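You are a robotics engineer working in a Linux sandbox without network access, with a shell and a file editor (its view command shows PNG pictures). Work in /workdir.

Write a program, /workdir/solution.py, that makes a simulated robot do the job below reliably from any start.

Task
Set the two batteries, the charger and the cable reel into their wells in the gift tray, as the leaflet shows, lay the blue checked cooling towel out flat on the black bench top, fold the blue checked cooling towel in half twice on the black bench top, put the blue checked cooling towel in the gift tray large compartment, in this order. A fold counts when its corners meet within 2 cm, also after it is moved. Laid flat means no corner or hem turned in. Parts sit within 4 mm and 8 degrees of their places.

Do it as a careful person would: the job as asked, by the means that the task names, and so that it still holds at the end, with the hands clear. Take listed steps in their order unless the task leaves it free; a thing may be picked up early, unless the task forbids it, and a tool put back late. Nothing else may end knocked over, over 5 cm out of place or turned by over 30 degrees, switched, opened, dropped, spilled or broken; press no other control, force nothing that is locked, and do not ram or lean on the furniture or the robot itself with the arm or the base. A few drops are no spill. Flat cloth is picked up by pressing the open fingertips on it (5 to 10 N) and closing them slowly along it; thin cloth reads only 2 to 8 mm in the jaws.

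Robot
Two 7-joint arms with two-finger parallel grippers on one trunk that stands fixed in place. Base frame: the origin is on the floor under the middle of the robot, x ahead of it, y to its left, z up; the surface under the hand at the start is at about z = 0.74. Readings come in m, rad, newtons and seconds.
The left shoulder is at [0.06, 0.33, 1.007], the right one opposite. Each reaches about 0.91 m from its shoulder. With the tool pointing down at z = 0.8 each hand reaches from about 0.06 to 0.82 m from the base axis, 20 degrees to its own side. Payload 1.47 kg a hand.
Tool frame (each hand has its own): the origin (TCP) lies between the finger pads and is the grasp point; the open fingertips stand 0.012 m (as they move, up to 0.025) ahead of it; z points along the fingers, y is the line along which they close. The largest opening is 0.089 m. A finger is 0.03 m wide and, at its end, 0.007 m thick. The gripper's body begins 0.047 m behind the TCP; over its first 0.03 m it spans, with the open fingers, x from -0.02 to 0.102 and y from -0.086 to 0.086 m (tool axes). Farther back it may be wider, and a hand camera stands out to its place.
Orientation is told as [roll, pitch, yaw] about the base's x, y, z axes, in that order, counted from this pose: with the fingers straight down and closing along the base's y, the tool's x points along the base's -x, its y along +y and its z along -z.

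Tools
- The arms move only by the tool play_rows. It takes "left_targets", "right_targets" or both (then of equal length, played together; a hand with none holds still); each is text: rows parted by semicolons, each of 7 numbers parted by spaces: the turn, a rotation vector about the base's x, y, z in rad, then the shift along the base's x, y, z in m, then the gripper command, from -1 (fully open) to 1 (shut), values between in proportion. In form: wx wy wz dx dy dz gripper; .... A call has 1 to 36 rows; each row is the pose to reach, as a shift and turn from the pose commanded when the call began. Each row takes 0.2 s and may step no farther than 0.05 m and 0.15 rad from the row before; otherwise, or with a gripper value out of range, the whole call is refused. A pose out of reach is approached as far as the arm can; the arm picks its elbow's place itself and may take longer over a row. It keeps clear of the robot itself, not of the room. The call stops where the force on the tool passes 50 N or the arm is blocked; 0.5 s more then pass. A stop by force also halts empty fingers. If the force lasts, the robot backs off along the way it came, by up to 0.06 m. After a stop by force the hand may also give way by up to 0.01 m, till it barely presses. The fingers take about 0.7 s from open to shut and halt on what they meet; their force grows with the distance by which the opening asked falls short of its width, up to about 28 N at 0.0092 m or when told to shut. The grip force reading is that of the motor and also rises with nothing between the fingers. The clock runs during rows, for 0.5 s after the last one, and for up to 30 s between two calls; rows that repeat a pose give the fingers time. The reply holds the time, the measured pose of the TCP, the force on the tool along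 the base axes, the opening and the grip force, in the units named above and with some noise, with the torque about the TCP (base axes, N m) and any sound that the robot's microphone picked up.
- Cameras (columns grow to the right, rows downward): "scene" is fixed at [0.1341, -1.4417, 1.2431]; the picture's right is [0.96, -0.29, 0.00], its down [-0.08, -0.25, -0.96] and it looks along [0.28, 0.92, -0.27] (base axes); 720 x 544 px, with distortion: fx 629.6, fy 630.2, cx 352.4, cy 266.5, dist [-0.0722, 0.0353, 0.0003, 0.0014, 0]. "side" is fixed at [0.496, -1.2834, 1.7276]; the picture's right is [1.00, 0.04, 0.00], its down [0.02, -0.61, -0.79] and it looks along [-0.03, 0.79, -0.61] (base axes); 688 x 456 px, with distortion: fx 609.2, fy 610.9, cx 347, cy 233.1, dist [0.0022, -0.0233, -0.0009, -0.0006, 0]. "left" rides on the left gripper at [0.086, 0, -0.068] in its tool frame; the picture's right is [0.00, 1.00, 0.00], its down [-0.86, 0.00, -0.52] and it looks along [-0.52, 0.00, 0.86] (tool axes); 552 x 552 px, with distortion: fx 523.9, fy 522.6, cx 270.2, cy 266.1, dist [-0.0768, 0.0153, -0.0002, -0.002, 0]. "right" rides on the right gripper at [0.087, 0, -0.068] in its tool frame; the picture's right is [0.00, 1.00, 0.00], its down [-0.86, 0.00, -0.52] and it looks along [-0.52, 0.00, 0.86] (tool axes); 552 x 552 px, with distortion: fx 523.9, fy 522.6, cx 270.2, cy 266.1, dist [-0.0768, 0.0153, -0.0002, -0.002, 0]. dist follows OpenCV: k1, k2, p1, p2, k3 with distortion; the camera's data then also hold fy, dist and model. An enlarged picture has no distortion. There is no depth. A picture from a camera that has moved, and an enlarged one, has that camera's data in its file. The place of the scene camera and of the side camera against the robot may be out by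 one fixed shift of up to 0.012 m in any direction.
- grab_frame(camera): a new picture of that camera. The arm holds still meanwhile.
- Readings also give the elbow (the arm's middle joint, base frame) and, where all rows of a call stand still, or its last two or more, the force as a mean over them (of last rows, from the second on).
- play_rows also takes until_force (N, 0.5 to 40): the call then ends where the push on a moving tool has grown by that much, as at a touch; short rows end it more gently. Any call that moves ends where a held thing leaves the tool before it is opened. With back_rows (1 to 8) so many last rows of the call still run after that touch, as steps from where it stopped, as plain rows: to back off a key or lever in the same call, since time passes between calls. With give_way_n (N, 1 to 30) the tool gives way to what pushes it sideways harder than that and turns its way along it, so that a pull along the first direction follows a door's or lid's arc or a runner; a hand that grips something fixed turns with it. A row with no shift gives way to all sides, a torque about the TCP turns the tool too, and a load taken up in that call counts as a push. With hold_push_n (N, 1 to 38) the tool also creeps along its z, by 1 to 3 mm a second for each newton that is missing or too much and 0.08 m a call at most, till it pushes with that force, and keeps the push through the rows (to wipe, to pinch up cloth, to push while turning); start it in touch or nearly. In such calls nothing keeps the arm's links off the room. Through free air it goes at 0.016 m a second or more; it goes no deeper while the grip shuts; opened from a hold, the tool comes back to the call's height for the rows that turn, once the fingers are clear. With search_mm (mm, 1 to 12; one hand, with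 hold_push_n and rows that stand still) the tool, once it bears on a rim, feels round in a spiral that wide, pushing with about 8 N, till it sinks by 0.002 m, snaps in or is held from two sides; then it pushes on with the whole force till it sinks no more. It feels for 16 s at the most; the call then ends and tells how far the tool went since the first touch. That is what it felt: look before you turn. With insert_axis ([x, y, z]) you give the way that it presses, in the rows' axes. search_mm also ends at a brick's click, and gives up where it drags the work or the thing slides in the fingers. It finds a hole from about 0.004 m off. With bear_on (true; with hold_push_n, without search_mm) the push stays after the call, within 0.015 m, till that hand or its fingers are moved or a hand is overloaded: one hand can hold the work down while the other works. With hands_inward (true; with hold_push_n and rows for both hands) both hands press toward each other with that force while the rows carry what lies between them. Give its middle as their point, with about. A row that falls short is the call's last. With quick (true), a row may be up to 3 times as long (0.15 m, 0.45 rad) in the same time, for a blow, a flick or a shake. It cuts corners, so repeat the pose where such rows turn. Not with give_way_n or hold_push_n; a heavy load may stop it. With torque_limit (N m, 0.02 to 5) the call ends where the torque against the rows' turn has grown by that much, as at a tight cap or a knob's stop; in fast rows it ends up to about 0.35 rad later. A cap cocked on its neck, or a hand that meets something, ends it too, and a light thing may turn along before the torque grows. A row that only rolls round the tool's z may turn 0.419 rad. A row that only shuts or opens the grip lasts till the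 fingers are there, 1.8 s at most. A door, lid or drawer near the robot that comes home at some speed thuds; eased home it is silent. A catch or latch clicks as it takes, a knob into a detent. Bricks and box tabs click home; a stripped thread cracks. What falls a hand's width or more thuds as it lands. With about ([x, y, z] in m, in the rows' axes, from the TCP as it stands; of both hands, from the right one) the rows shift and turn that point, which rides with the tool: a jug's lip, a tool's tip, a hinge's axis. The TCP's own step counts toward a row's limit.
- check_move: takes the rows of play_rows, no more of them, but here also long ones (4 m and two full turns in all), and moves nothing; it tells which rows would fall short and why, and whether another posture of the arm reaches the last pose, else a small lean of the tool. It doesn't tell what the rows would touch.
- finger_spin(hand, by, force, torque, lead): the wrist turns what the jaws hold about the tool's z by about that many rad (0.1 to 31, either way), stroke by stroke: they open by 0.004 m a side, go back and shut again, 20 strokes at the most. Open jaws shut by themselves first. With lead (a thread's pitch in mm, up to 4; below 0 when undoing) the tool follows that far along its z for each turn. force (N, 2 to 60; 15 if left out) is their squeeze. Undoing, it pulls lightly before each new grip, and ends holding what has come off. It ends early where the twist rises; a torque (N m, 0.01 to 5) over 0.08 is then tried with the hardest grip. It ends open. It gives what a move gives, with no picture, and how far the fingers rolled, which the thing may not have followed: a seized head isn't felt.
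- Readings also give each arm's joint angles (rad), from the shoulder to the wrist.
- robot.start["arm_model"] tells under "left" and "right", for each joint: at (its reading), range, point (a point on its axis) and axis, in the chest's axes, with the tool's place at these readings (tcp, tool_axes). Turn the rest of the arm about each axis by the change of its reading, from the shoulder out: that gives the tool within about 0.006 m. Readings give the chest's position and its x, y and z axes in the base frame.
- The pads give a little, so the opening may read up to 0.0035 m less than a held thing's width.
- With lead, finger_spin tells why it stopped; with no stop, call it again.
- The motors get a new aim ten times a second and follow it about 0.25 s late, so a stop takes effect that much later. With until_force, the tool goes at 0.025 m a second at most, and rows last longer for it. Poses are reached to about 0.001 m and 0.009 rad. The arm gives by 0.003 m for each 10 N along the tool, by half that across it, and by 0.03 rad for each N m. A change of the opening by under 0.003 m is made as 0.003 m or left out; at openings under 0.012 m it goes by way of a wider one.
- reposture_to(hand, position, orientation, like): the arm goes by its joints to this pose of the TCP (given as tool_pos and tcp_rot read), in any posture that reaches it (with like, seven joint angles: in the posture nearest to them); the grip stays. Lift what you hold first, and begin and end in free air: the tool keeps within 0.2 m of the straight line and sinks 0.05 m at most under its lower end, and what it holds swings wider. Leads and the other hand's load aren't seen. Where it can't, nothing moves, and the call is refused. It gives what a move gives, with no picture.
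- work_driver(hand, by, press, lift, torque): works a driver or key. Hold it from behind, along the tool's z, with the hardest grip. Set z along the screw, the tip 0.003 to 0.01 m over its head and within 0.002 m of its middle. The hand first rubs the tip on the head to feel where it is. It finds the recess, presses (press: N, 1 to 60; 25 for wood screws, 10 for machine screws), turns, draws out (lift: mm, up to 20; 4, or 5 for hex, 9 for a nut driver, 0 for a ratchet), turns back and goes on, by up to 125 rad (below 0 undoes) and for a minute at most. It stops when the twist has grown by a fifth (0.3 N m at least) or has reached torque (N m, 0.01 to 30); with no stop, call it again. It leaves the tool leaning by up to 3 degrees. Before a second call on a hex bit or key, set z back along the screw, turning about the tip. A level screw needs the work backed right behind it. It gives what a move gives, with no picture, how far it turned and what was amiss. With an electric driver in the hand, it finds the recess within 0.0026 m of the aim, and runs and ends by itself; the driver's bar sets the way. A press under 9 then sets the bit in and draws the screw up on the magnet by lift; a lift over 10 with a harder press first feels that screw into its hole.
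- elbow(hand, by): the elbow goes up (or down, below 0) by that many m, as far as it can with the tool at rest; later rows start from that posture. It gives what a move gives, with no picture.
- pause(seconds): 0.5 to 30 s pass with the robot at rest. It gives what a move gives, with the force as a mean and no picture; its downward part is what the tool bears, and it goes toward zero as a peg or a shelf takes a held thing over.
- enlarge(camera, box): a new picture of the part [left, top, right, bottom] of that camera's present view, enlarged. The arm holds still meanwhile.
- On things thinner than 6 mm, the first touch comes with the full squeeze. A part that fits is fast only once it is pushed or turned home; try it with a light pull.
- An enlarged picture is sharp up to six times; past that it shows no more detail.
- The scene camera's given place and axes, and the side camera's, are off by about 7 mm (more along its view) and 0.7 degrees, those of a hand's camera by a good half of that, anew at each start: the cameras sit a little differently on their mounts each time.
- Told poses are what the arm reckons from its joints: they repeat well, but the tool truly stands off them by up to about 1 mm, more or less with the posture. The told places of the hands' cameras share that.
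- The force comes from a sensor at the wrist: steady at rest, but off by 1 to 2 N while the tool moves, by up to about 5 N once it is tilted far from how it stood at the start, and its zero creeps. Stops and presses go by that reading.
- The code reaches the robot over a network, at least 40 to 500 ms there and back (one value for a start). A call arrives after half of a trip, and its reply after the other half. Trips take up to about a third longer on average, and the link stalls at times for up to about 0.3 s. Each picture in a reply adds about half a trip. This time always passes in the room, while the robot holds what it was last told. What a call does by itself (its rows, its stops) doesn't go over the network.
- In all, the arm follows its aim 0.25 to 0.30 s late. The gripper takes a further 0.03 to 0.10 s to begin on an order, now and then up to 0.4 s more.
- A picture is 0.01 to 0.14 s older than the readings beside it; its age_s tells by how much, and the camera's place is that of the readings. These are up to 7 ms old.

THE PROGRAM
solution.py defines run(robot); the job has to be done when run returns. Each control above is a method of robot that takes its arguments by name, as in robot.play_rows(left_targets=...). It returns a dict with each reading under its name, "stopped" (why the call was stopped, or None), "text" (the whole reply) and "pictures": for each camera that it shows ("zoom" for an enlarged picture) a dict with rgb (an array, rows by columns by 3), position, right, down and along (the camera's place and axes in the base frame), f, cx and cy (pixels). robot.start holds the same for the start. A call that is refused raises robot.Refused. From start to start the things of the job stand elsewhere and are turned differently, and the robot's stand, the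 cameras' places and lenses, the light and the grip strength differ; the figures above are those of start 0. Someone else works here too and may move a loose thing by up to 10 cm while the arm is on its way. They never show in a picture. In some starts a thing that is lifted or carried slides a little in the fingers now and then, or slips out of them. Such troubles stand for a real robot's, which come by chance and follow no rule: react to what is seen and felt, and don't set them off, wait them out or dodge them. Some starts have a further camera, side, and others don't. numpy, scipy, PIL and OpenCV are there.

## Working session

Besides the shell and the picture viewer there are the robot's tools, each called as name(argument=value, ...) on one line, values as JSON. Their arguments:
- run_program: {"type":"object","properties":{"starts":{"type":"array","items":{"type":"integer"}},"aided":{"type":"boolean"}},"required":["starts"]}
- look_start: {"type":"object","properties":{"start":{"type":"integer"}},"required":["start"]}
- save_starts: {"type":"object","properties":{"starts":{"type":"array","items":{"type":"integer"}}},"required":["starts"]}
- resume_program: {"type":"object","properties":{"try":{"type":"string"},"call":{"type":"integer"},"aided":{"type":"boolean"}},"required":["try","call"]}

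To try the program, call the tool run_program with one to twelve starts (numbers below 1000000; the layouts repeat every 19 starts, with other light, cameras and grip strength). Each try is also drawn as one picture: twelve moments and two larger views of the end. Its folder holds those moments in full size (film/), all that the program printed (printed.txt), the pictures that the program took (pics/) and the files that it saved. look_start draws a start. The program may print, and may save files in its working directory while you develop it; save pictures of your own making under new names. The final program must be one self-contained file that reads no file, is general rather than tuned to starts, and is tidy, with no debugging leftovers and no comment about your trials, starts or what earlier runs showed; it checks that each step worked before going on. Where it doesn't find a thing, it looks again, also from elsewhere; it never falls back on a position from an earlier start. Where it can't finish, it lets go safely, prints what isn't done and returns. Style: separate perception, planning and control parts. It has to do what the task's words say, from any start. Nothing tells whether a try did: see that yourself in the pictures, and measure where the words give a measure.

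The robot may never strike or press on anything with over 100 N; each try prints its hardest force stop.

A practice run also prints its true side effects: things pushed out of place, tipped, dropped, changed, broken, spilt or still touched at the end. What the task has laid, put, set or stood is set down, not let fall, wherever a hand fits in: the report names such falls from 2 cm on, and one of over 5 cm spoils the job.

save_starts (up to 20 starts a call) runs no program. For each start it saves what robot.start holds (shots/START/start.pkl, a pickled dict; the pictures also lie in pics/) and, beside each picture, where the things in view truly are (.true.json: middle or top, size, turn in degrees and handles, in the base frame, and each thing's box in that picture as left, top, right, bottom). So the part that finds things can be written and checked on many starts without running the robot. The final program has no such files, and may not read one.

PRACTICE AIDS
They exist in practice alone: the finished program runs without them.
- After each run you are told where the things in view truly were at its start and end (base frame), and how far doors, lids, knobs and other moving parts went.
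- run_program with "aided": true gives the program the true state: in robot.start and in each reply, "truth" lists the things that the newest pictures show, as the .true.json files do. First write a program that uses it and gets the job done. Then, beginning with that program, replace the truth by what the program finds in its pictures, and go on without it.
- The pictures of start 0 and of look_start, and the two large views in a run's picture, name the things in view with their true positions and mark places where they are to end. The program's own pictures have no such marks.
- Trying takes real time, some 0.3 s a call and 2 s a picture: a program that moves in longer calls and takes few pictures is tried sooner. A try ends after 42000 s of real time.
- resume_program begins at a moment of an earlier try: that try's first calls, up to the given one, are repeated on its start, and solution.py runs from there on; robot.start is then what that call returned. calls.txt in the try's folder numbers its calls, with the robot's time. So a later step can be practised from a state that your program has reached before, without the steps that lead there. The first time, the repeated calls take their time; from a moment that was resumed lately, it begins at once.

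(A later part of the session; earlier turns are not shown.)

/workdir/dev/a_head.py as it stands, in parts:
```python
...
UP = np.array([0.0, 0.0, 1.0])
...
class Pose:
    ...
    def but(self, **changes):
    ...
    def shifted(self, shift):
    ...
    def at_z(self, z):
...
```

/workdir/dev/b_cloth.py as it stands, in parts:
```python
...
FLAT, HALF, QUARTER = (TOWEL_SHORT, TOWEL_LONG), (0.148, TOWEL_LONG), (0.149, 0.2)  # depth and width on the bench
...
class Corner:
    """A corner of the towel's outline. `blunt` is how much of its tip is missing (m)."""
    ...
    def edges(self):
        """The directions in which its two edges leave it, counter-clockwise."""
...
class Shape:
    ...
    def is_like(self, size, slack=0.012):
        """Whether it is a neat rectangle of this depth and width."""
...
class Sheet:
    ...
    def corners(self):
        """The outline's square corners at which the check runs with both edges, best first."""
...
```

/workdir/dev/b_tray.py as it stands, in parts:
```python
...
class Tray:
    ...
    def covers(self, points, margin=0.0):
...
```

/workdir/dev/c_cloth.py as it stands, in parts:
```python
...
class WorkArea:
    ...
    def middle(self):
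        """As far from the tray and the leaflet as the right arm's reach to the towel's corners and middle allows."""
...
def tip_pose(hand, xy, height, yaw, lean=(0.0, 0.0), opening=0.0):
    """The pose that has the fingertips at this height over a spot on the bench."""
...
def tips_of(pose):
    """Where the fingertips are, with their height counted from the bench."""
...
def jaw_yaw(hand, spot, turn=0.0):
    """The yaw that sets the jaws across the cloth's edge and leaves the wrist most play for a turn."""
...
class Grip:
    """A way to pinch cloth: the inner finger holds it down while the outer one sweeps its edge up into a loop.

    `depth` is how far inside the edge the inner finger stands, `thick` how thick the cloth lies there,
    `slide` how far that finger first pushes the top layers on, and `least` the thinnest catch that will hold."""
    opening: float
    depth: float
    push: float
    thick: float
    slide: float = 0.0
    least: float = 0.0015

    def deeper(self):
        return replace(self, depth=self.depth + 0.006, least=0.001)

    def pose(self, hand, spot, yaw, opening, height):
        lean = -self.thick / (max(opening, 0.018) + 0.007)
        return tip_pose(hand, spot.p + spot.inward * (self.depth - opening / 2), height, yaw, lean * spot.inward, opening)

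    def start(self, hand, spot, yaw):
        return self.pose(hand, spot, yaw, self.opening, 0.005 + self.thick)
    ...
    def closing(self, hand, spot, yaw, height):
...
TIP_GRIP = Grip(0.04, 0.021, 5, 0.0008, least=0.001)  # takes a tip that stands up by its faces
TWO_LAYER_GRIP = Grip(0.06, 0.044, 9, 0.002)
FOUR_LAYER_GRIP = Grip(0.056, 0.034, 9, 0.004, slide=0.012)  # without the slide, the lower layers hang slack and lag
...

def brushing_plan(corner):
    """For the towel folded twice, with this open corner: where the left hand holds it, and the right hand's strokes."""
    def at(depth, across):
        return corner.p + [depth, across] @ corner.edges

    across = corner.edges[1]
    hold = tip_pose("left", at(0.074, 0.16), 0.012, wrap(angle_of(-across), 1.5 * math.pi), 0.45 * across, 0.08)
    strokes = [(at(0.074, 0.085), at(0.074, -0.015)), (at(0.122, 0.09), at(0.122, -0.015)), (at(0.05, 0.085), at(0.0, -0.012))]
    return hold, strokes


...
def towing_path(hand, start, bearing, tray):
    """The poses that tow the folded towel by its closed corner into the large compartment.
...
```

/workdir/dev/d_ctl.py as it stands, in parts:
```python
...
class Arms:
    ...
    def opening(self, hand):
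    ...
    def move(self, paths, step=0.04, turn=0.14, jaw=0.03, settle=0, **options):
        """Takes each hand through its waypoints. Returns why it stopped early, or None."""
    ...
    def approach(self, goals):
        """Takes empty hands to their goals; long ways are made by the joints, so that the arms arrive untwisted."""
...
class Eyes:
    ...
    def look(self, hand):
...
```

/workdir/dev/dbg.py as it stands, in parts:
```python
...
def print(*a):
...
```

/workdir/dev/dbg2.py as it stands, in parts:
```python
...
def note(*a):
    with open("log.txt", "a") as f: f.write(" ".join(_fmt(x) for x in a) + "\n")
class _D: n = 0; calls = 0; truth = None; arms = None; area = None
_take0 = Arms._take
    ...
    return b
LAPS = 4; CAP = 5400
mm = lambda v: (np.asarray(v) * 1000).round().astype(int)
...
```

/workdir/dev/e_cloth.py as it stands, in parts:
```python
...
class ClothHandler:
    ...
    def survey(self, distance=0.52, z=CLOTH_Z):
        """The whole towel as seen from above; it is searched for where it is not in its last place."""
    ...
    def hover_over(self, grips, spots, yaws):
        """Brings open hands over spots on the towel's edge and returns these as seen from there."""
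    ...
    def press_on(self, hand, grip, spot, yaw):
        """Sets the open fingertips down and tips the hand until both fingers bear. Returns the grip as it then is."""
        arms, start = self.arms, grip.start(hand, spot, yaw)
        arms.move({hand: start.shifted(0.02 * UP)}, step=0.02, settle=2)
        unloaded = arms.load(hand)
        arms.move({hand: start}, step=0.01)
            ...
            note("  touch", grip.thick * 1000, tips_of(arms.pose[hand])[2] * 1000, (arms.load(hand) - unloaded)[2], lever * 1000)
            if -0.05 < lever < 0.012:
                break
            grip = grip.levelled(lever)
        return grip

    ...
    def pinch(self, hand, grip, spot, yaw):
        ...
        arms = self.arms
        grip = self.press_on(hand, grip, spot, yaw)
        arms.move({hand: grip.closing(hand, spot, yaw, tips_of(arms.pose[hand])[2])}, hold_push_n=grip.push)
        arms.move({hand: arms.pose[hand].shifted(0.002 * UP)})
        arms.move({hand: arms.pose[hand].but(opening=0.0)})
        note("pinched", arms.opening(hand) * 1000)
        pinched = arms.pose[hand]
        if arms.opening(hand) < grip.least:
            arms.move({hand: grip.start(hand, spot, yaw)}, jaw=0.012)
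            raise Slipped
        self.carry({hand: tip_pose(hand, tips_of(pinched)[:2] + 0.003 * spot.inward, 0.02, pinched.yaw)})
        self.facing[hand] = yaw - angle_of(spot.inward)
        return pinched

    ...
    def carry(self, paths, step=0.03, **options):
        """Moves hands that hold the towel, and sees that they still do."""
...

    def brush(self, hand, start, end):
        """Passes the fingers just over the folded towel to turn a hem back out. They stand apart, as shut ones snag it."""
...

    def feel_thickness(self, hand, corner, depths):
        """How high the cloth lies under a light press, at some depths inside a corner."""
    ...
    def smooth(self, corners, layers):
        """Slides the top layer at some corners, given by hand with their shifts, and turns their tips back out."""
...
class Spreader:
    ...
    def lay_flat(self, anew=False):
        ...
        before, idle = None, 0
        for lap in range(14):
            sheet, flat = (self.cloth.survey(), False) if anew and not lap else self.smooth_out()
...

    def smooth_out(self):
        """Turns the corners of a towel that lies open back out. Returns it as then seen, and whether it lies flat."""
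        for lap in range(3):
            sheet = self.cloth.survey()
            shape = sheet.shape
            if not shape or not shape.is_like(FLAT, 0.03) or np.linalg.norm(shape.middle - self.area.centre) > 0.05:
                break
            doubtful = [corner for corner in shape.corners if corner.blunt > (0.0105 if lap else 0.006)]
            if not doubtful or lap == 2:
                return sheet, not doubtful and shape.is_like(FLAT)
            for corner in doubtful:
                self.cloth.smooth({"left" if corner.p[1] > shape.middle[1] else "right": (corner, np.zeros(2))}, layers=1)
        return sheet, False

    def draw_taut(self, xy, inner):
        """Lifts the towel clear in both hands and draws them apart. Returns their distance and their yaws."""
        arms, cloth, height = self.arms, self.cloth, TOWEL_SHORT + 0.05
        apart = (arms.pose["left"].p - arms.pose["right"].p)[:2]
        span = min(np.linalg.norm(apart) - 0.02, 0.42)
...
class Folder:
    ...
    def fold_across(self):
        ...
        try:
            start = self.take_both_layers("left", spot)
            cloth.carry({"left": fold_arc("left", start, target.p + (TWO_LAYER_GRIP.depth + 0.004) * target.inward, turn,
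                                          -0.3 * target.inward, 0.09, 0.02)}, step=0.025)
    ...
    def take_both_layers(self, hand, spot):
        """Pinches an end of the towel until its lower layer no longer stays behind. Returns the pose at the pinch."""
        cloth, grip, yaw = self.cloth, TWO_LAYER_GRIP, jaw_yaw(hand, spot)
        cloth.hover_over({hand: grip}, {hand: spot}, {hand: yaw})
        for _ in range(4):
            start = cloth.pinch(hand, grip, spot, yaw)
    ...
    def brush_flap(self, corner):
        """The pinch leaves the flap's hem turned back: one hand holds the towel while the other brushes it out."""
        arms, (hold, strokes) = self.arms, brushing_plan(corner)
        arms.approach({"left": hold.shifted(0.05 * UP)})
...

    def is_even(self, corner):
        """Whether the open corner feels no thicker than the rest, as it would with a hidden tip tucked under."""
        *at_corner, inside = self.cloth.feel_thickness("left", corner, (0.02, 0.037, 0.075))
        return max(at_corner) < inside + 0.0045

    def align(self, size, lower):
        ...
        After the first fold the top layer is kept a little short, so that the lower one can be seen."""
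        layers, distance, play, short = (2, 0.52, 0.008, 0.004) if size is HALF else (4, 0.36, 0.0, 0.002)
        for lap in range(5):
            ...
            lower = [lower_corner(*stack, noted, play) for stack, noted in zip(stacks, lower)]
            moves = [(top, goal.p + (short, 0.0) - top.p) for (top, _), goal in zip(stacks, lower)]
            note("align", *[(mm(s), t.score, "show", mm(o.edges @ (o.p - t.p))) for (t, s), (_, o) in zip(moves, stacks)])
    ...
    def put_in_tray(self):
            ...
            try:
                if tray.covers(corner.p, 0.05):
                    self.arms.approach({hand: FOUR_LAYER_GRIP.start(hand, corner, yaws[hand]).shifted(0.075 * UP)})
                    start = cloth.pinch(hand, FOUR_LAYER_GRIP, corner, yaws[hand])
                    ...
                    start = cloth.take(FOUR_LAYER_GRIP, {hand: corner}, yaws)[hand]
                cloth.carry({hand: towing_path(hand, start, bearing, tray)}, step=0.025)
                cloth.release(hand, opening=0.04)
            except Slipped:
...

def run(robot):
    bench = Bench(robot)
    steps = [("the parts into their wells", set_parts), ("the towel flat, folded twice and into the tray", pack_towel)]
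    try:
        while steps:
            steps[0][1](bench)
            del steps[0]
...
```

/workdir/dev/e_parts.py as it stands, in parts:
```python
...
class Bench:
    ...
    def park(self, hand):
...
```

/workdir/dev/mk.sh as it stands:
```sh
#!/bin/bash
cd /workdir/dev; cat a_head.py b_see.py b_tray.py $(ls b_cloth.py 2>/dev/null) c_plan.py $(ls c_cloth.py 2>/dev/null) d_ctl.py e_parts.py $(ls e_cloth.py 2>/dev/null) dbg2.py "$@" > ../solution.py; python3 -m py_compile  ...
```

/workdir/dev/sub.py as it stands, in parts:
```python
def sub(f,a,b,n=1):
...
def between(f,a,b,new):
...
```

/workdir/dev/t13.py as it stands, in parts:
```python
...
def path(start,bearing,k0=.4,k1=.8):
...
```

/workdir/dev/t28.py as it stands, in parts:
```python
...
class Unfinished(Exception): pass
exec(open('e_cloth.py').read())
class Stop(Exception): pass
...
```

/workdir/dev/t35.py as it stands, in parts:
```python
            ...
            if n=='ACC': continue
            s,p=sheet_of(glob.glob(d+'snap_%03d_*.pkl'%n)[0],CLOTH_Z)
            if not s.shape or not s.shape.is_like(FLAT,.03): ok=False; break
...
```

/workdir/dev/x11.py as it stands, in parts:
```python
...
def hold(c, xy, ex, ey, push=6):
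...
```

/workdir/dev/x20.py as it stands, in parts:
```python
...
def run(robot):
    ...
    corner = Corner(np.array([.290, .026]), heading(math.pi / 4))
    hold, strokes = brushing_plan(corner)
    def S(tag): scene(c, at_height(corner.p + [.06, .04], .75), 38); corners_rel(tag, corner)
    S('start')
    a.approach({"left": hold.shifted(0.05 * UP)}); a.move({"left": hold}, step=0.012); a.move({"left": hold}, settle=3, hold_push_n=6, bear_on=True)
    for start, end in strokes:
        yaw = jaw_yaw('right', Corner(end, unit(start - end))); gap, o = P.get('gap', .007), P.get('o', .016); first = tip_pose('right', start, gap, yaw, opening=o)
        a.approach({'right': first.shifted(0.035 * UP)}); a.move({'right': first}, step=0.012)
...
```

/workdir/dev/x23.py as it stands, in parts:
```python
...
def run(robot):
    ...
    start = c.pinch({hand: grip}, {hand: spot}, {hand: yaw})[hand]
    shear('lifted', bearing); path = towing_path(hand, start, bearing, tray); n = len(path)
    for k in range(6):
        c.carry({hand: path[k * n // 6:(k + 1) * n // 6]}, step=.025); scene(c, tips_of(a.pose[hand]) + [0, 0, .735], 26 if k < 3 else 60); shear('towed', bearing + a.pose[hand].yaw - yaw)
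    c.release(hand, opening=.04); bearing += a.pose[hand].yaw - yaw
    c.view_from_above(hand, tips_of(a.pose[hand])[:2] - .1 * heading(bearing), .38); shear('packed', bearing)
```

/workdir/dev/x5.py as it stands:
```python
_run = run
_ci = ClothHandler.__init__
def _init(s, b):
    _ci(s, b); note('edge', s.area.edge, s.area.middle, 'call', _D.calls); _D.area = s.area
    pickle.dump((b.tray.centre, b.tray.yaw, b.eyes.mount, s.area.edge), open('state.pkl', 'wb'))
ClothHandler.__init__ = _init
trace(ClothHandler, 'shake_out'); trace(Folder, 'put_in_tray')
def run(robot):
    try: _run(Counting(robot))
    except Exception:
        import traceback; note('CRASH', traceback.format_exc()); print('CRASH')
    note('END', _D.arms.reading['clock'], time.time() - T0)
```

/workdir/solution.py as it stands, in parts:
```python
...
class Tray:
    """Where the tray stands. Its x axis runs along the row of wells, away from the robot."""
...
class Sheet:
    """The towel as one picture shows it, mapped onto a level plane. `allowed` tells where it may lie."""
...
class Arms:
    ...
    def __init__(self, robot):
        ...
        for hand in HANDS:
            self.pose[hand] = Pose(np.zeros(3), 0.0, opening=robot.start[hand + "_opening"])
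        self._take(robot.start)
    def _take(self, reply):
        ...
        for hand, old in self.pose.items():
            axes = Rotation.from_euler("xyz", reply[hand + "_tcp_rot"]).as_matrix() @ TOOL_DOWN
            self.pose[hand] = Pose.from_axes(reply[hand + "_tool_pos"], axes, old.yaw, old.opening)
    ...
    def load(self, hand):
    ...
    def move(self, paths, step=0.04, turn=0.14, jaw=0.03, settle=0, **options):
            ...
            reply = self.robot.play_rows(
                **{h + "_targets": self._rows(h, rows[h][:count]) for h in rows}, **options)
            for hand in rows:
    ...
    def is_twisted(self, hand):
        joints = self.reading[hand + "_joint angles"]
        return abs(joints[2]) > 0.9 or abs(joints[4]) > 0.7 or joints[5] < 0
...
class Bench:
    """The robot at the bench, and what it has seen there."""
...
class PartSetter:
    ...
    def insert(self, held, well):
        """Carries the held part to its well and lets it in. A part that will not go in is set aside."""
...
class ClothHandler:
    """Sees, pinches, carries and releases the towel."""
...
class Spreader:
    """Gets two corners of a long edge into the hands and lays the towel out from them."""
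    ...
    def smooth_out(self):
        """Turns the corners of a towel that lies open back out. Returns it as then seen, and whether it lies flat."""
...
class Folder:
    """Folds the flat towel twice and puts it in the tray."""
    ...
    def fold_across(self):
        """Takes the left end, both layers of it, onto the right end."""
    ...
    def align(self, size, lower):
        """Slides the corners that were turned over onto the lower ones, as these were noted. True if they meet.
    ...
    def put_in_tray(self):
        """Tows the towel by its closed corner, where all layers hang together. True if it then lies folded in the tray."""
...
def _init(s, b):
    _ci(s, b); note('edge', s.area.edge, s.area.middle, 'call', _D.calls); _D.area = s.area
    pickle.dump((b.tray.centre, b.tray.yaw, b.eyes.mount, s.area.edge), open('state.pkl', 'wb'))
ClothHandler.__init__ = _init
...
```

```bash
cd /workdir/dev; mkdir -p old/v95 && cp a_head.py b_*.py c_*.py d_ctl.py e_*.py dbg2.py x5.py old/v95/; cat sub.py; cat > /tmp/p.py <<'E'
from sub import *
f='e_cloth.py'
between(f,'''        for lap in range(3):
            sheet = self.cloth.survey()
            shape = sheet.shape''','''    def draw_taut''','''        for lap in range(3):
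            sheet = self.cloth.survey()
            shape = sheet.shape
            if not shape or not shape.is_like(FLAT, 0.03) or np.linalg.norm(shape.middle - self.area.centre) > 0.05:
                break
            near, far = shape.corners[::3], shape.corners[1:3]
            if any(corner.blunt > (0.0095 if lap else 0.0135) for corner in near):  # it is tucked under
                break
            doubtful = [corner for corner in (far if lap else shape.corners) if corner.blunt > (0.008, 0.0105, 0.0135)[lap]]
            if not doubtful or lap == 2:
                return sheet, not doubtful and shape.is_like(FLAT)
            for corner in doubtful:
                self.cloth.smooth({"left" if corner.p[1] > shape.middle[1] else "right": (corner, np.zeros(2))}, layers=1)
        return sheet, False

''')
sub(f,'for lap in range(14):','for lap in range(20):')
sub(f,'''        grip = self.press_on(hand, grip, spot, yaw)
        arms.move({hand: grip.closing(hand, spot, yaw, tips_of(arms.pose[hand])[2])}, hold_push_n=grip.push)
        arms.move({hand: arms.pose[hand].shifted(0.002 * UP)})
        arms.move({hand: arms.pose[hand].but(opening=0.0)})
''','''        grip = self.press_on(hand, grip, spot, yaw)
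        stage(self, hand, "pressed")
        arms.move({hand: grip.closing(hand, spot, yaw, tips_of(arms.pose[hand])[2])}, hold_push_n=grip.push)
        stage(self, hand, "swept")
        arms.move({hand: arms.pose[hand].shifted(0.002 * UP)})
        arms.move({hand: arms.pose[hand].but(opening=0.0)})
        stage(self, hand, "shut")
''')
sub(f,'''tips_of(pinched)[:2] + 0.003 * spot.inward, 0.02, pinched.yaw)})
''','''tips_of(pinched)[:2] + grip.slack * spot.inward, 0.02, pinched.yaw)})
        stage(self, hand, "lifted")
''')
sub(f,'''    def brush(self, hand, start, end):''','''    @contextlib.contextmanager
    def held_down(self, hand, pose):
        """Has a hand bear on the towel while the other works on it."""
        arms = self.arms
        arms.approach({hand: pose.shifted(0.05 * UP)})
        arms.move({hand: pose}, step=0.012)
        arms.move({hand: pose}, settle=3, hold_push_n=6, bear_on=True)
        try:
            yield
        finally:
            arms.move({hand: arms.pose[hand].at_z(0.85)})

    def brush(self, hand, start, end):''')
between(f,'''        arms, (hold, strokes) = self.arms, brushing_plan(corner)''','''    def is_even''','''        hold, strokes = brushing_plan(corner)
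        with self.cloth.held_down("left", hold):
            for start, end in strokes:
                self.cloth.brush("right", start, end)

''')
sub(f,'''            start = self.take_both_layers("left", spot)
''','''            _D.stages = True
            with cloth.held_down("right", holding_pose("right", corner)) if VARIANT[0] else contextlib.nullcontext():
                start = self.take_both_layers("left", spot)
            cloth.bench.park("right")
            stage(cloth, "left", "unheld")
            _D.stages = False
''')
sub(f,'''        cloth, grip, yaw = self.cloth, TWO_LAYER_GRIP, jaw_yaw(hand, spot)
        cloth.hover_over({hand: grip}, {hand: spot}, {hand: yaw})
''','''        cloth, grip, yaw = self.cloth, replace(TWO_LAYER_GRIP, slide=VARIANT[1]), jaw_yaw(hand, spot)
        cloth.hover_over({hand: grip}, {hand: spot}, {hand: yaw})
        stage(cloth, hand, "hover")
''')
sub(f,'''        *at_corner, inside = self.cloth.feel_thickness("left", corner, (0.02, 0.037, 0.075))
        return max(at_corner) < inside + 0.0045''','''        *at_corner, inside = self.cloth.feel_thickness("left", corner, (0.037, 0.028, 0.02, 0.012, 0.005, 0.075))
        return max(at_corner) < inside + 0.0045''')
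sub(f,'''            try:
                if tray.covers(corner.p, 0.05):''','''            try:
                _D.stages = True
                if tray.covers(corner.p, 0.05):''')
sub(f,'''                cloth.carry({hand: towing_path(hand, start, bearing, tray)}, step=0.025)
''','''                path = towing_path(hand, start, bearing, tray)
                for part in (path[:3], path[3:7], path[7:12], path[12:-8], path[-8:]) if len(path) > 21 else [path]:
                    cloth.carry({hand: part}, step=0.025)
                    stage(cloth, hand, "towed")
                _D.stages = False
''')
sub(f,'''        layers, distance, play, short = (2, 0.52, 0.008, 0.004) if size is HALF else (4, 0.36, 0.0, 0.002)''',
'''        layers, distance, play, short = (2, 0.52, 0.008, (0.003, 0.0)) if size is HALF else (4, 0.36, 0.0, (0.002, 0.002))''')
sub(f,'goal.p + (short, 0.0) - top.p','goal.p + short - top.p')
f='c_cloth.py'
sub(f,'''    `slide` how far that finger first pushes the top layers on, and `least` the thinnest catch that will hold."""''',
'''    `slide` how far that finger first pushes the top layers on, `least` the thinnest catch that will hold,
    and `slack` how far the hand goes inward as it lifts."""''')
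sub(f,'''    least: float = 0.0015
''','''    least: float = 0.0015
    slack: float = 0.003
''')
sub(f,'TWO_LAYER_GRIP = Grip(0.06, 0.044, 9, 0.002)','TWO_LAYER_GRIP = Grip(0.06, 0.044, 9, 0.002, slack=0.012)')
sub(f,'''def brushing_plan(corner):''','''def holding_pose(hand, corner):
    """The pose in which both fingers hold the layers together beside the near edge, at its right corner."""
    along, across = corner.edges[::-1]
    return tip_pose(hand, corner.p + 0.055 * along + 0.03 * across, 0.008, jaw_yaw(hand, Corner(corner.p, along)), opening=0.03)


def brushing_plan(corner):''')
f='dbg2.py'
sub(f,'class _D: n = 0;','class _D: stages = False; n = 0;')
sub(f,'LAPS = 4; CAP = 5400','''LAPS = 1; CAP = 3300; VARIANT = [0, 0.]
def stage(cloth, hand, tag):
    if not _D.stages: return
    cloth.eyes.look(hand); note('stage', _D.n - 1, tag, tips_of(cloth.arms.pose[hand]), cloth.arms.opening(hand) * 1000)''')
E
PYTHONPATH=. python3 /tmp/p.py; grep -n "thick + (0.0006" c_cloth.py; grep -h "touch" ../runs/095_start69/log.txt | tail -12; grep -n "def park" -A8 e_parts.py
```

```text
def sub(f,a,b,n=1):
    s=open(f).read(); assert s.count(a)>=1,(f,a); open(f,'w').write(s.replace(a,b) if n==0 else s.replace(a,b,n))
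def between(f,a,b,new):
    s=open(f).read(); i=s.index(a); j=s.index(b,i) if b else len(s); open(f,'w').write(s[:i]+new+s[j:])
99:        return replace(self, thick=self.thick + (0.0006 + 0.1 * self.thick) * np.clip((lever - 0.007) / 0.02, -1, 1))
  touch 2.228 1.146 6.840 -9.292
  touch 0.800 1.736 4.430 42.855
  touch 1.480 1.439 6.000 17.057
  touch 1.856 1.442 6.290 8.002
  touch 2.000 0.985 8.650 -1.863
  touch 4.000 4.475 4.420 45.313
  touch 5.000 4.473 8.320 34.352
  touch 6.100 4.673 8.130 30.447
  touch 7.310 4.376 8.060 30.749
  touch 8.641 4.475 8.290 31.984
  touch 10.105 4.174 8.210 34.842
  touch 11.716 4.179 8.220 34.805
17:    def park(self, hand):
18-        self.arms.travel({hand: parking_pose(hand)}, clear=0.9)
19-        self.arms.straighten(hand)
20-
21-    def withdraw(self):
22-        """Sets down whatever a hand may still hold and takes both hands clear."""
23-        arms = self.arms
24-        for hand in HANDS:
25-            pose = arms.pose[hand]
```

```bash
cd /workdir/dev; for d in ../runs/094_start* ../runs/095_start*; do echo -n "$(basename $d | cut -c2-3,10-): "; awk '/^== fold_across/{f=1; printf "F2 "} /^== tow/{f=1; printf " TOW "} /^pinched/{if(f) printf "[p%.1f] ",$2} /^  touch/{if(f) printf "%.1f/%.1f/%d ",$2,$3,$5} /^left beh/{printf "lb "} /^== lap 1/{exit} END{print ""}' $d/log.txt; done
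```

```text
9450: F2 0.0/1.0/-9 [p9.1]  TOW 0.0/2.1/12 0.0/2.3/-6 [p6.8] 
9451: F2 0.0/0.9/8 [p3.7]  TOW 0.0/2.7/49 0.0/2.5/8 [p4.0] 
9452: 
9453: 
9454: F2 0.0/1.2/-6 [p3.9]  TOW 0.0/2.4/43 0.0/2.6/3 [p6.0] 
9455: F2 0.0/0.7/-1 [p6.8]  TOW 0.0/1.6/23 0.0/1.6/6 [p7.2] 
9456: F2 0.0/0.8/-18 [p8.8] 0.0/3.4/-3 [p2.0] 
9457: F2 0.0/0.8/0 [p6.8]  TOW 0.0/2.4/24 0.0/2.4/1 [p6.5] 
9458: F2 0.0/1.1/-9 [p7.2]  TOW 0.0/1.9/23 0.0/2.0/-6 [p6.4] 
9459: 
9460: F2 0.0/1.0/1 [p6.8]  TOW 0.0/2.1/21 0.0/2.0/15 0.0/1.9/3 [p7.1] 
9461: 
9567: F2 2.0/1.0/9 [p6.4]  TOW 4.0/2.4/56 5.0/2.1/3 [p6.1] 
9568: F2 2.0/1.0/3 [p3.7]  TOW 4.0/2.2/35 5.0/2.0/8 [p6.0] 
9569: F2 2.0/1.0/-1 [p3.6]  TOW 4.0/4.5/45 5.0/4.5/34 6.1/4.7/30 7.3/4.4/30 8.6/4.5/31 10.1/4.2/34 11.7/4.2/34 [p5.0] 
9570: F2 2.0/1.1/8 [p5.1]  TOW 4.0/2.8/50 5.0/2.5/11 [p5.9] 
9571: F2 2.0/1.2/2 [p4.4] lb 2.3/1.2/-1 [p3.7]  TOW 4.0/2.7/15 4.4/2.7/7 [p6.9] 
9572: 
9573: F2 2.0/1.1/-1 [p6.4]  TOW 4.0/1.8/27 5.0/1.8/-2 [p6.0] 
9574: F2 2.0/1.1/9 [p4.0]  TOW 4.0/2.0/39 5.0/2.1/15 5.5/2.3/-2 [p6.7] 
9575: F2 2.0/1.4/-7 [p4.4]  TOW 4.0/1.9/49 5.0/1.8/15 5.5/1.8/3 [p6.8] 
9576: F2 2.0/0.4/3 [p3.2] 
9577: F2 2.0/1.9/-12 [p10.4]  TOW 4.0/2.4/7 [p12.0] 
9578: F2 2.0/1.0/-12 [p4.1]  TOW 4.0/1.8/19 4.6/1.7/-4 [p4.9] 
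```

```bash
cd /workdir/dev; cat > /tmp/p.py <<'E'
from sub import *
f='e_cloth.py'
sub(f,'''        cloth.hover_over({hand: grip}, {hand: spot}, {hand: yaw})
        stage(cloth, hand, "hover")
''','''        stage(cloth, hand, "hover")
''')
sub(f,'''            _D.stages = True
            with cloth.held_down''','''            _D.stages = True
            cloth.hover_over({"left": TWO_LAYER_GRIP}, {"left": spot}, {"left": jaw_yaw("left", spot)})
            with cloth.held_down''')
sub(f,'''            if -0.05 < lever < 0.012:
                break''','''            if -0.05 < lever < 0.012 or grip.thick > 0.006:
                break''')
f='x5.py'
sub(f,'''def run(robot):
''','''def run(robot):
    import os, re
    m = re.search(r'start(\\d+)', os.getcwd())
    k = int(m[1]) if m else int(abs(robot.start['left_tool_pos'][0] + robot.start['right_tool_pos'][1]) * 1e4 + .5)
    VARIANT[:] = [(0, .005), (1, 0.), (1, .005)][k % 3]; note('VARIANT', VARIANT, os.getcwd())
''')
E
PYTHONPATH=. python3 /tmp/p.py; ./mk.sh x5.py; python3 lint.py ../solution.py; sed -n '/def fold_across/,/def brush_flap/p' e_cloth.py; ls ../shots 2>/dev/null | sort -n | tr '\n' ' '
```

```text
unused local corner in rounded_box
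unused local dark in coloured_patches
unused local light in coloured_patches
unused local yaw in find_parts
unused local light in find_tray
unused local labels in find_stray
unused local at in _trace
unused local along in corner_phases
unused local p in upright_pose
unused local yaw in smoothing_path
unused local origin in fold_arc
unused local goal in centring_path
unused local turn in centring_path
unused local yaw in centring_path
unused local overlap in lies_on_top
unused local x in drag
unused local target in view_from_above
unused local yaw in feel_thickness
unused local closer in draw_taut
unused local yaws in lay_out
unused local yaws in lay_triangle
unused local play in align
unused local short in align
unused local lap in align
unused resumed_bench
unused peek
unused rel
unused STILL
unused resumed_bench
unused peek
unused rel
attr? self.SPACING 646
attr? self.hand 1551
attr? self.hand 1558
attr? self.hand 1569
attr? self.hand 1575
attr? self.hand 1589
attr? self.hand 1611
attr? self.hand 1622
attr? self.hand 1661
attr? self.hand 1676
attr? self.hand 1536
attr? self.hand 1540
attr? self.hand 1566
attr? self.hand 1634
attr? self.hand 1538
attr? self.hand 1539
attr? self.hand 1653
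arity 2366 f(v - [*c.mean(0)[:2], 0.741])
arity 2367 f(c[max(p)] - c[min(p)])
attr? self.hand 1566
attr? self.SPACING 672
attr? self.SPACING 672
lines 2431 longest 263
    def fold_across(self):
        """Takes the left end, both layers of it, onto the right end."""
        cloth, shape = self.cloth, self.sheet.shape
        corner = self.sheet.outermost(shape.corners[0])
        spot, target = (replace(end, p=end.p - 0.012 * corner.edges[0]) for end in map(shape.middle_of, ("left", "right")))
        turn = wrap(angle_of(-target.inward) - angle_of(spot.inward))
        try:
            _D.stages = True
            cloth.hover_over({"left": TWO_LAYER_GRIP}, {"left": spot}, {"left": jaw_yaw("left", spot)})
            with cloth.held_down("right", holding_pose("right", corner)) if VARIANT[0] else contextlib.nullcontext():
                start = self.take_both_layers("left", spot)
            cloth.bench.park("right")
            stage(cloth, "left", "unheld")
            _D.stages = False
            cloth.carry({"left": fold_arc("left", start, target.p + (TWO_LAYER_GRIP.depth + 0.004) * target.inward, turn,
                                          -0.3 * target.inward, 0.09, 0.02)}, step=0.025)
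            cloth.release("left", opening=0.04)
            cloth.last_seen = (shape.middle + target.p) / 2
        except Slipped:
            cloth.let_go()
        self.sheet = cloth.survey(0.4)
        if not self.lies_like(QUARTER, 0.035):
            return False
        self.brush_flap(corner)
        return self.align(QUARTER, [corner]) and self.is_even(self.sheet.outermost(self.sheet.shape.corners[0]))

    def take_both_layers(self, hand, spot):
        """Pinches an end of the towel until its lower layer no longer stays behind. Returns the pose at the pinch."""
        cloth, grip, yaw = self.cloth, replace(TWO_LAYER_GRIP, slide=VARIANT[1]), jaw_yaw(hand, spot)
        stage(cloth, hand, "hover")
        for _ in range(4):
            start = cloth.pinch(hand, grip, spot, yaw)
            if not cloth.sheet(cloth.eyes.look(hand)).covers(spot.p + 0.01 * spot.inward):
                return start
            note("left behind", _D.n - 1)
            self.arms.move({hand: [start, grip.start(hand, spot, yaw)]}, jaw=0.012)
            grip = replace(grip, thick=grip.thick + 0.0003)
        raise Slipped

    def brush_flap(self, corner):
0 1 2 3 4 5 6 7 8 9 10 11 12 13 14 15 16 17 18 
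```

```bash
cd /workdir/dev; cat env.py; cat > mock.py <<'E'
"""mock.py: runs the cloth stages of ../solution.py on a fake robot that shows stored pictures (code paths only)"""
import pickle, glob, os, sys, numpy as np
from scipy.spatial.transform import Rotation as R
os.makedirs('/tmp/mock', exist_ok=True); os.chdir('/tmp/mock'); open('log.txt','w').close()
sys.path.insert(0,'/workdir'); import solution as S
D='/workdir/runs/095_start75/'
class Fake:
    class Refused(Exception): pass
    def __init__(s): s.start=s.r=dict(pickle.load(open('/workdir/shots/0/start.pkl','rb'))); s.r['stopped']=None; s.pics=[]
    def play_rows(s,**k):
        r=dict(s.r)
        for h in S.HANDS:
            if h+'_targets' in k:
                v=np.array(k[h+'_targets'].split(';')[-1].split(),float)
                r[h+'_tool_pos']=list(np.array(r[h+'_tool_pos'])+v[3:6]); r[h+'_tcp_rot']=list((R.from_rotvec(v[:3])*R.from_euler('xyz',r[h+'_tcp_rot'])).as_euler('xyz'))
                r[h+'_opening']=max((1-v[6])/2*.089,.003)
        s.r=r; return r
    def pause(s,**k): return s.r
    def reposture_to(s,hand,position,orientation,like):
        s.r=dict(s.r); s.r[hand+'_tool_pos']=position; s.r[hand+'_tcp_rot']=orientation; s.r[hand+'_joint angles']=like; return s.r
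    def grab_frame(s,camera):
        p=pickle.load(open(glob.glob(D+'snap_%03d_*.pkl'%s.pic)[0],'rb')); return dict(s.r,pictures={camera:p},truth=p['truth'])
r=Fake(); b=S.Bench(r); c,y,m,e=pickle.load(open(D+'state.pkl','rb')); b.tray=S.Tray(c,y); b.eyes.mount={h:m['left'] for h in S.HANDS}
b.find_edge=lambda:e; b.locate_tray=lambda:None
cloth=S.ClothHandler(b)
r.pic=41; sheet,flat=S.Spreader(cloth).smooth_out(); print('flat',flat)
f=S.Folder(cloth,sheet); r.pic=45
print('half',f.align(S.HALF,[sheet.shape.corners[3],sheet.shape.corners[0]]))
if hasattr(S,'VARIANT'): S.VARIANT[:]=[1,.005]
cov=S.Sheet.covers; S.Sheet.covers=lambda s,p:False
sv=cloth.survey
def survey(*a,**k): r.pic=50; return sv(*a,**k)
cloth.survey=survey
print('quarter',f.fold_across())
va=cloth.view_from_above
def view(*a,**k): r.pic=56; return va(*a,**k)
cloth.view_from_above=view
print('tray',f.put_in_tray())
print(open('log.txt').read()[-1500:])
E
timeout 500 python3 mock.py 2>&1 | cut -c1-150 | tail -40
```

```text
import sys; sys.path.insert(0,'/workdir/dev')
from ld import *
import os,time
for _f in ('a_head','b_see','b_tray','b_cloth','c_plan','c_cloth'):
    if os.path.exists('/workdir/dev/%s.py'%_f): exec(compile(open('/workdir/dev/%s.py'%_f).read(),_f,'exec'))
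np.set_printoptions(precision=4,suppress=True,linewidth=160)
def draw(sh, tw=None, half=None):
    im=np.clip(sh.rgb[...,::-1]*(0.5+0.5*sh.known[...,None]),0,255).astype(np.uint8).copy()
    px=lambda p: tuple(int(round(v)) for v in (np.asarray(p)[:2]-sh.origin)/sh.cell)
    for p,s in zip(sh.outline,sh.sure): cv2.circle(im,px(p),0,(0,255,0) if s else (0,0,255),1)
    if tw:
        for c in tw['own_corners']: cv2.circle(im,px(c),3,(255,0,255),-1)
    for c in sh.corners:
        for d in (heading(angle_of(c.inward)+.785),heading(angle_of(c.inward)-.785)): cv2.line(im,px(c.p),px(c.p+d*.03),(0,160,255),2)
    if sh.shape: cv2.polylines(im,[np.array([px(p) for p in sh.shape.points])],True,(0,0,255),1)
    if len(sh.outline):
        m=(sh.outline.max(0)+sh.outline.min(0))/2; h=int((half or np.ptp(sh.outline,axis=0).max()/2+.03)/sh.cell); cx,cy=px(m)
        im=cv2.copyMakeBorder(im,h,h,h,h,0)[cy:cy+2*h,cx:cx+2*h]
    else: m=sh.origin+340*sh.cell; h=340
    im=cv2.resize(im.transpose(1,0,2)[::-1,::-1],(400,400),interpolation=cv2.INTER_AREA).copy()
    for c in sh.corners:
        q=200-(c.p-m)[::-1]/sh.cell/h*200; cv2.putText(im,'%.2f b%.0f'%(c.score,c.blunt*1000),(int(np.clip(q[0]-30,0,320)),int(np.clip(q[1]-8,30,390))),0,.45,(0,255,255),1)
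    if sh.shape: cv2.putText(im,'%s r%.0f b%s'%((sh.shape.sides*1000).round().astype(int),sh.shape.ragged*1000,[round(c.blunt*1000) for c in sh.shape.corners]),(4,394),0,.45,(255,255,255),1)
    return im
def note(*a): print(*a)
def true_tray(p):
    t=[t for t in p['truth'] or [] if t['name']=='gift tray']
    return t and Tray(np.array(t[0]['centre'][:2]),math.radians(t[0]['turn']+90) if 'turn' in t[0] else 0.)
flat True
half True
quarter True
tray True
. 0. 0.]) (7.003 [0. 0. 0.])
survey 4 call 0 0.504 ([145. 396. 149. 397.] 3 (4 1 0 3)) 01:2,-1,-1 z1 23:4,-2,1 z2
align ([3 0] 1.461 show [ 1 -1]) ([3 4] 1.451 show [0 0])
hover left 5 [0.401 0.22 ] [0. 0.] 0.000 0.000
stage 6 hover [0.401 0.206 0.091] 89.000
  touch 2.000 6.996 0.000 0.000
stage 7 pressed [0.401 0.206 0.007] 60.000
stage 8 swept [0.402 0.177 0.007] 12.000
stage 9 shut [0.402 0.177 0.009] 3.000
pinched 3.000
stage 10 lifted [0.402 0.165 0.02 ] 3.000
stage 12 unheld [0.402 0.165 0.02 ] 3.000
survey 13 call 0 0.258 ([152. 196. 150. 198.] 1 (2 2 0 0)) -6,2,1 -1,-1,0 1,0,9 4,0,7 SPREAD 12
survey 14 call 0 0.251 ([150. 194. 148. 196.] 1 (1 2 0 0)) -6,2,1 -1,-1,0 1,0,9 4,0,7 SPREAD 12
align ([-1  2] 1.415 show [-4 -2])
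feel [7.003 7.003 7.003 7.003 7.003 7.003]
== tow [0.486 0.024] 0.960
hover right 15 [0.486 0.024] [3.143 2.065] 1.145 1.296
  touch 4.000 8.996 0.000 0.000
stage 16 pressed [0.485 0.022 0.009] 56.000
stage 17 swept [ 0.462 -0.002  0.009] 14.000
stage 18 shut [ 0.462 -0.002  0.011] 3.000
pinched 3.000
stage 19 lifted [ 0.46  -0.004  0.02 ] 3.000
stage 20 towed [0.512 0.014 0.02 ] 3.000
stage 21 towed [ 0.573 -0.033  0.02 ] 3.000
stage 22 towed [ 0.598 -0.116  0.02 ] 3.000
stage 23 towed [ 0.507 -0.469  0.065] 3.000
stage 24 towed [ 0.638 -0.501  0.03 ] 3.000
packed 25 (([ 0.563 -0.448] 3.111 0.206 0.163) 0.009) 2,5,5 -1,3,4 2,-2,15 -1,-5,12 SPREAD 13
in tray 26 [8 5] 1.443 2,5,5 -1,3,4 2,-2,15 -1,-5,12 SPREAD 13
< put_in_tray snap 27 t 0 real 3 True
```

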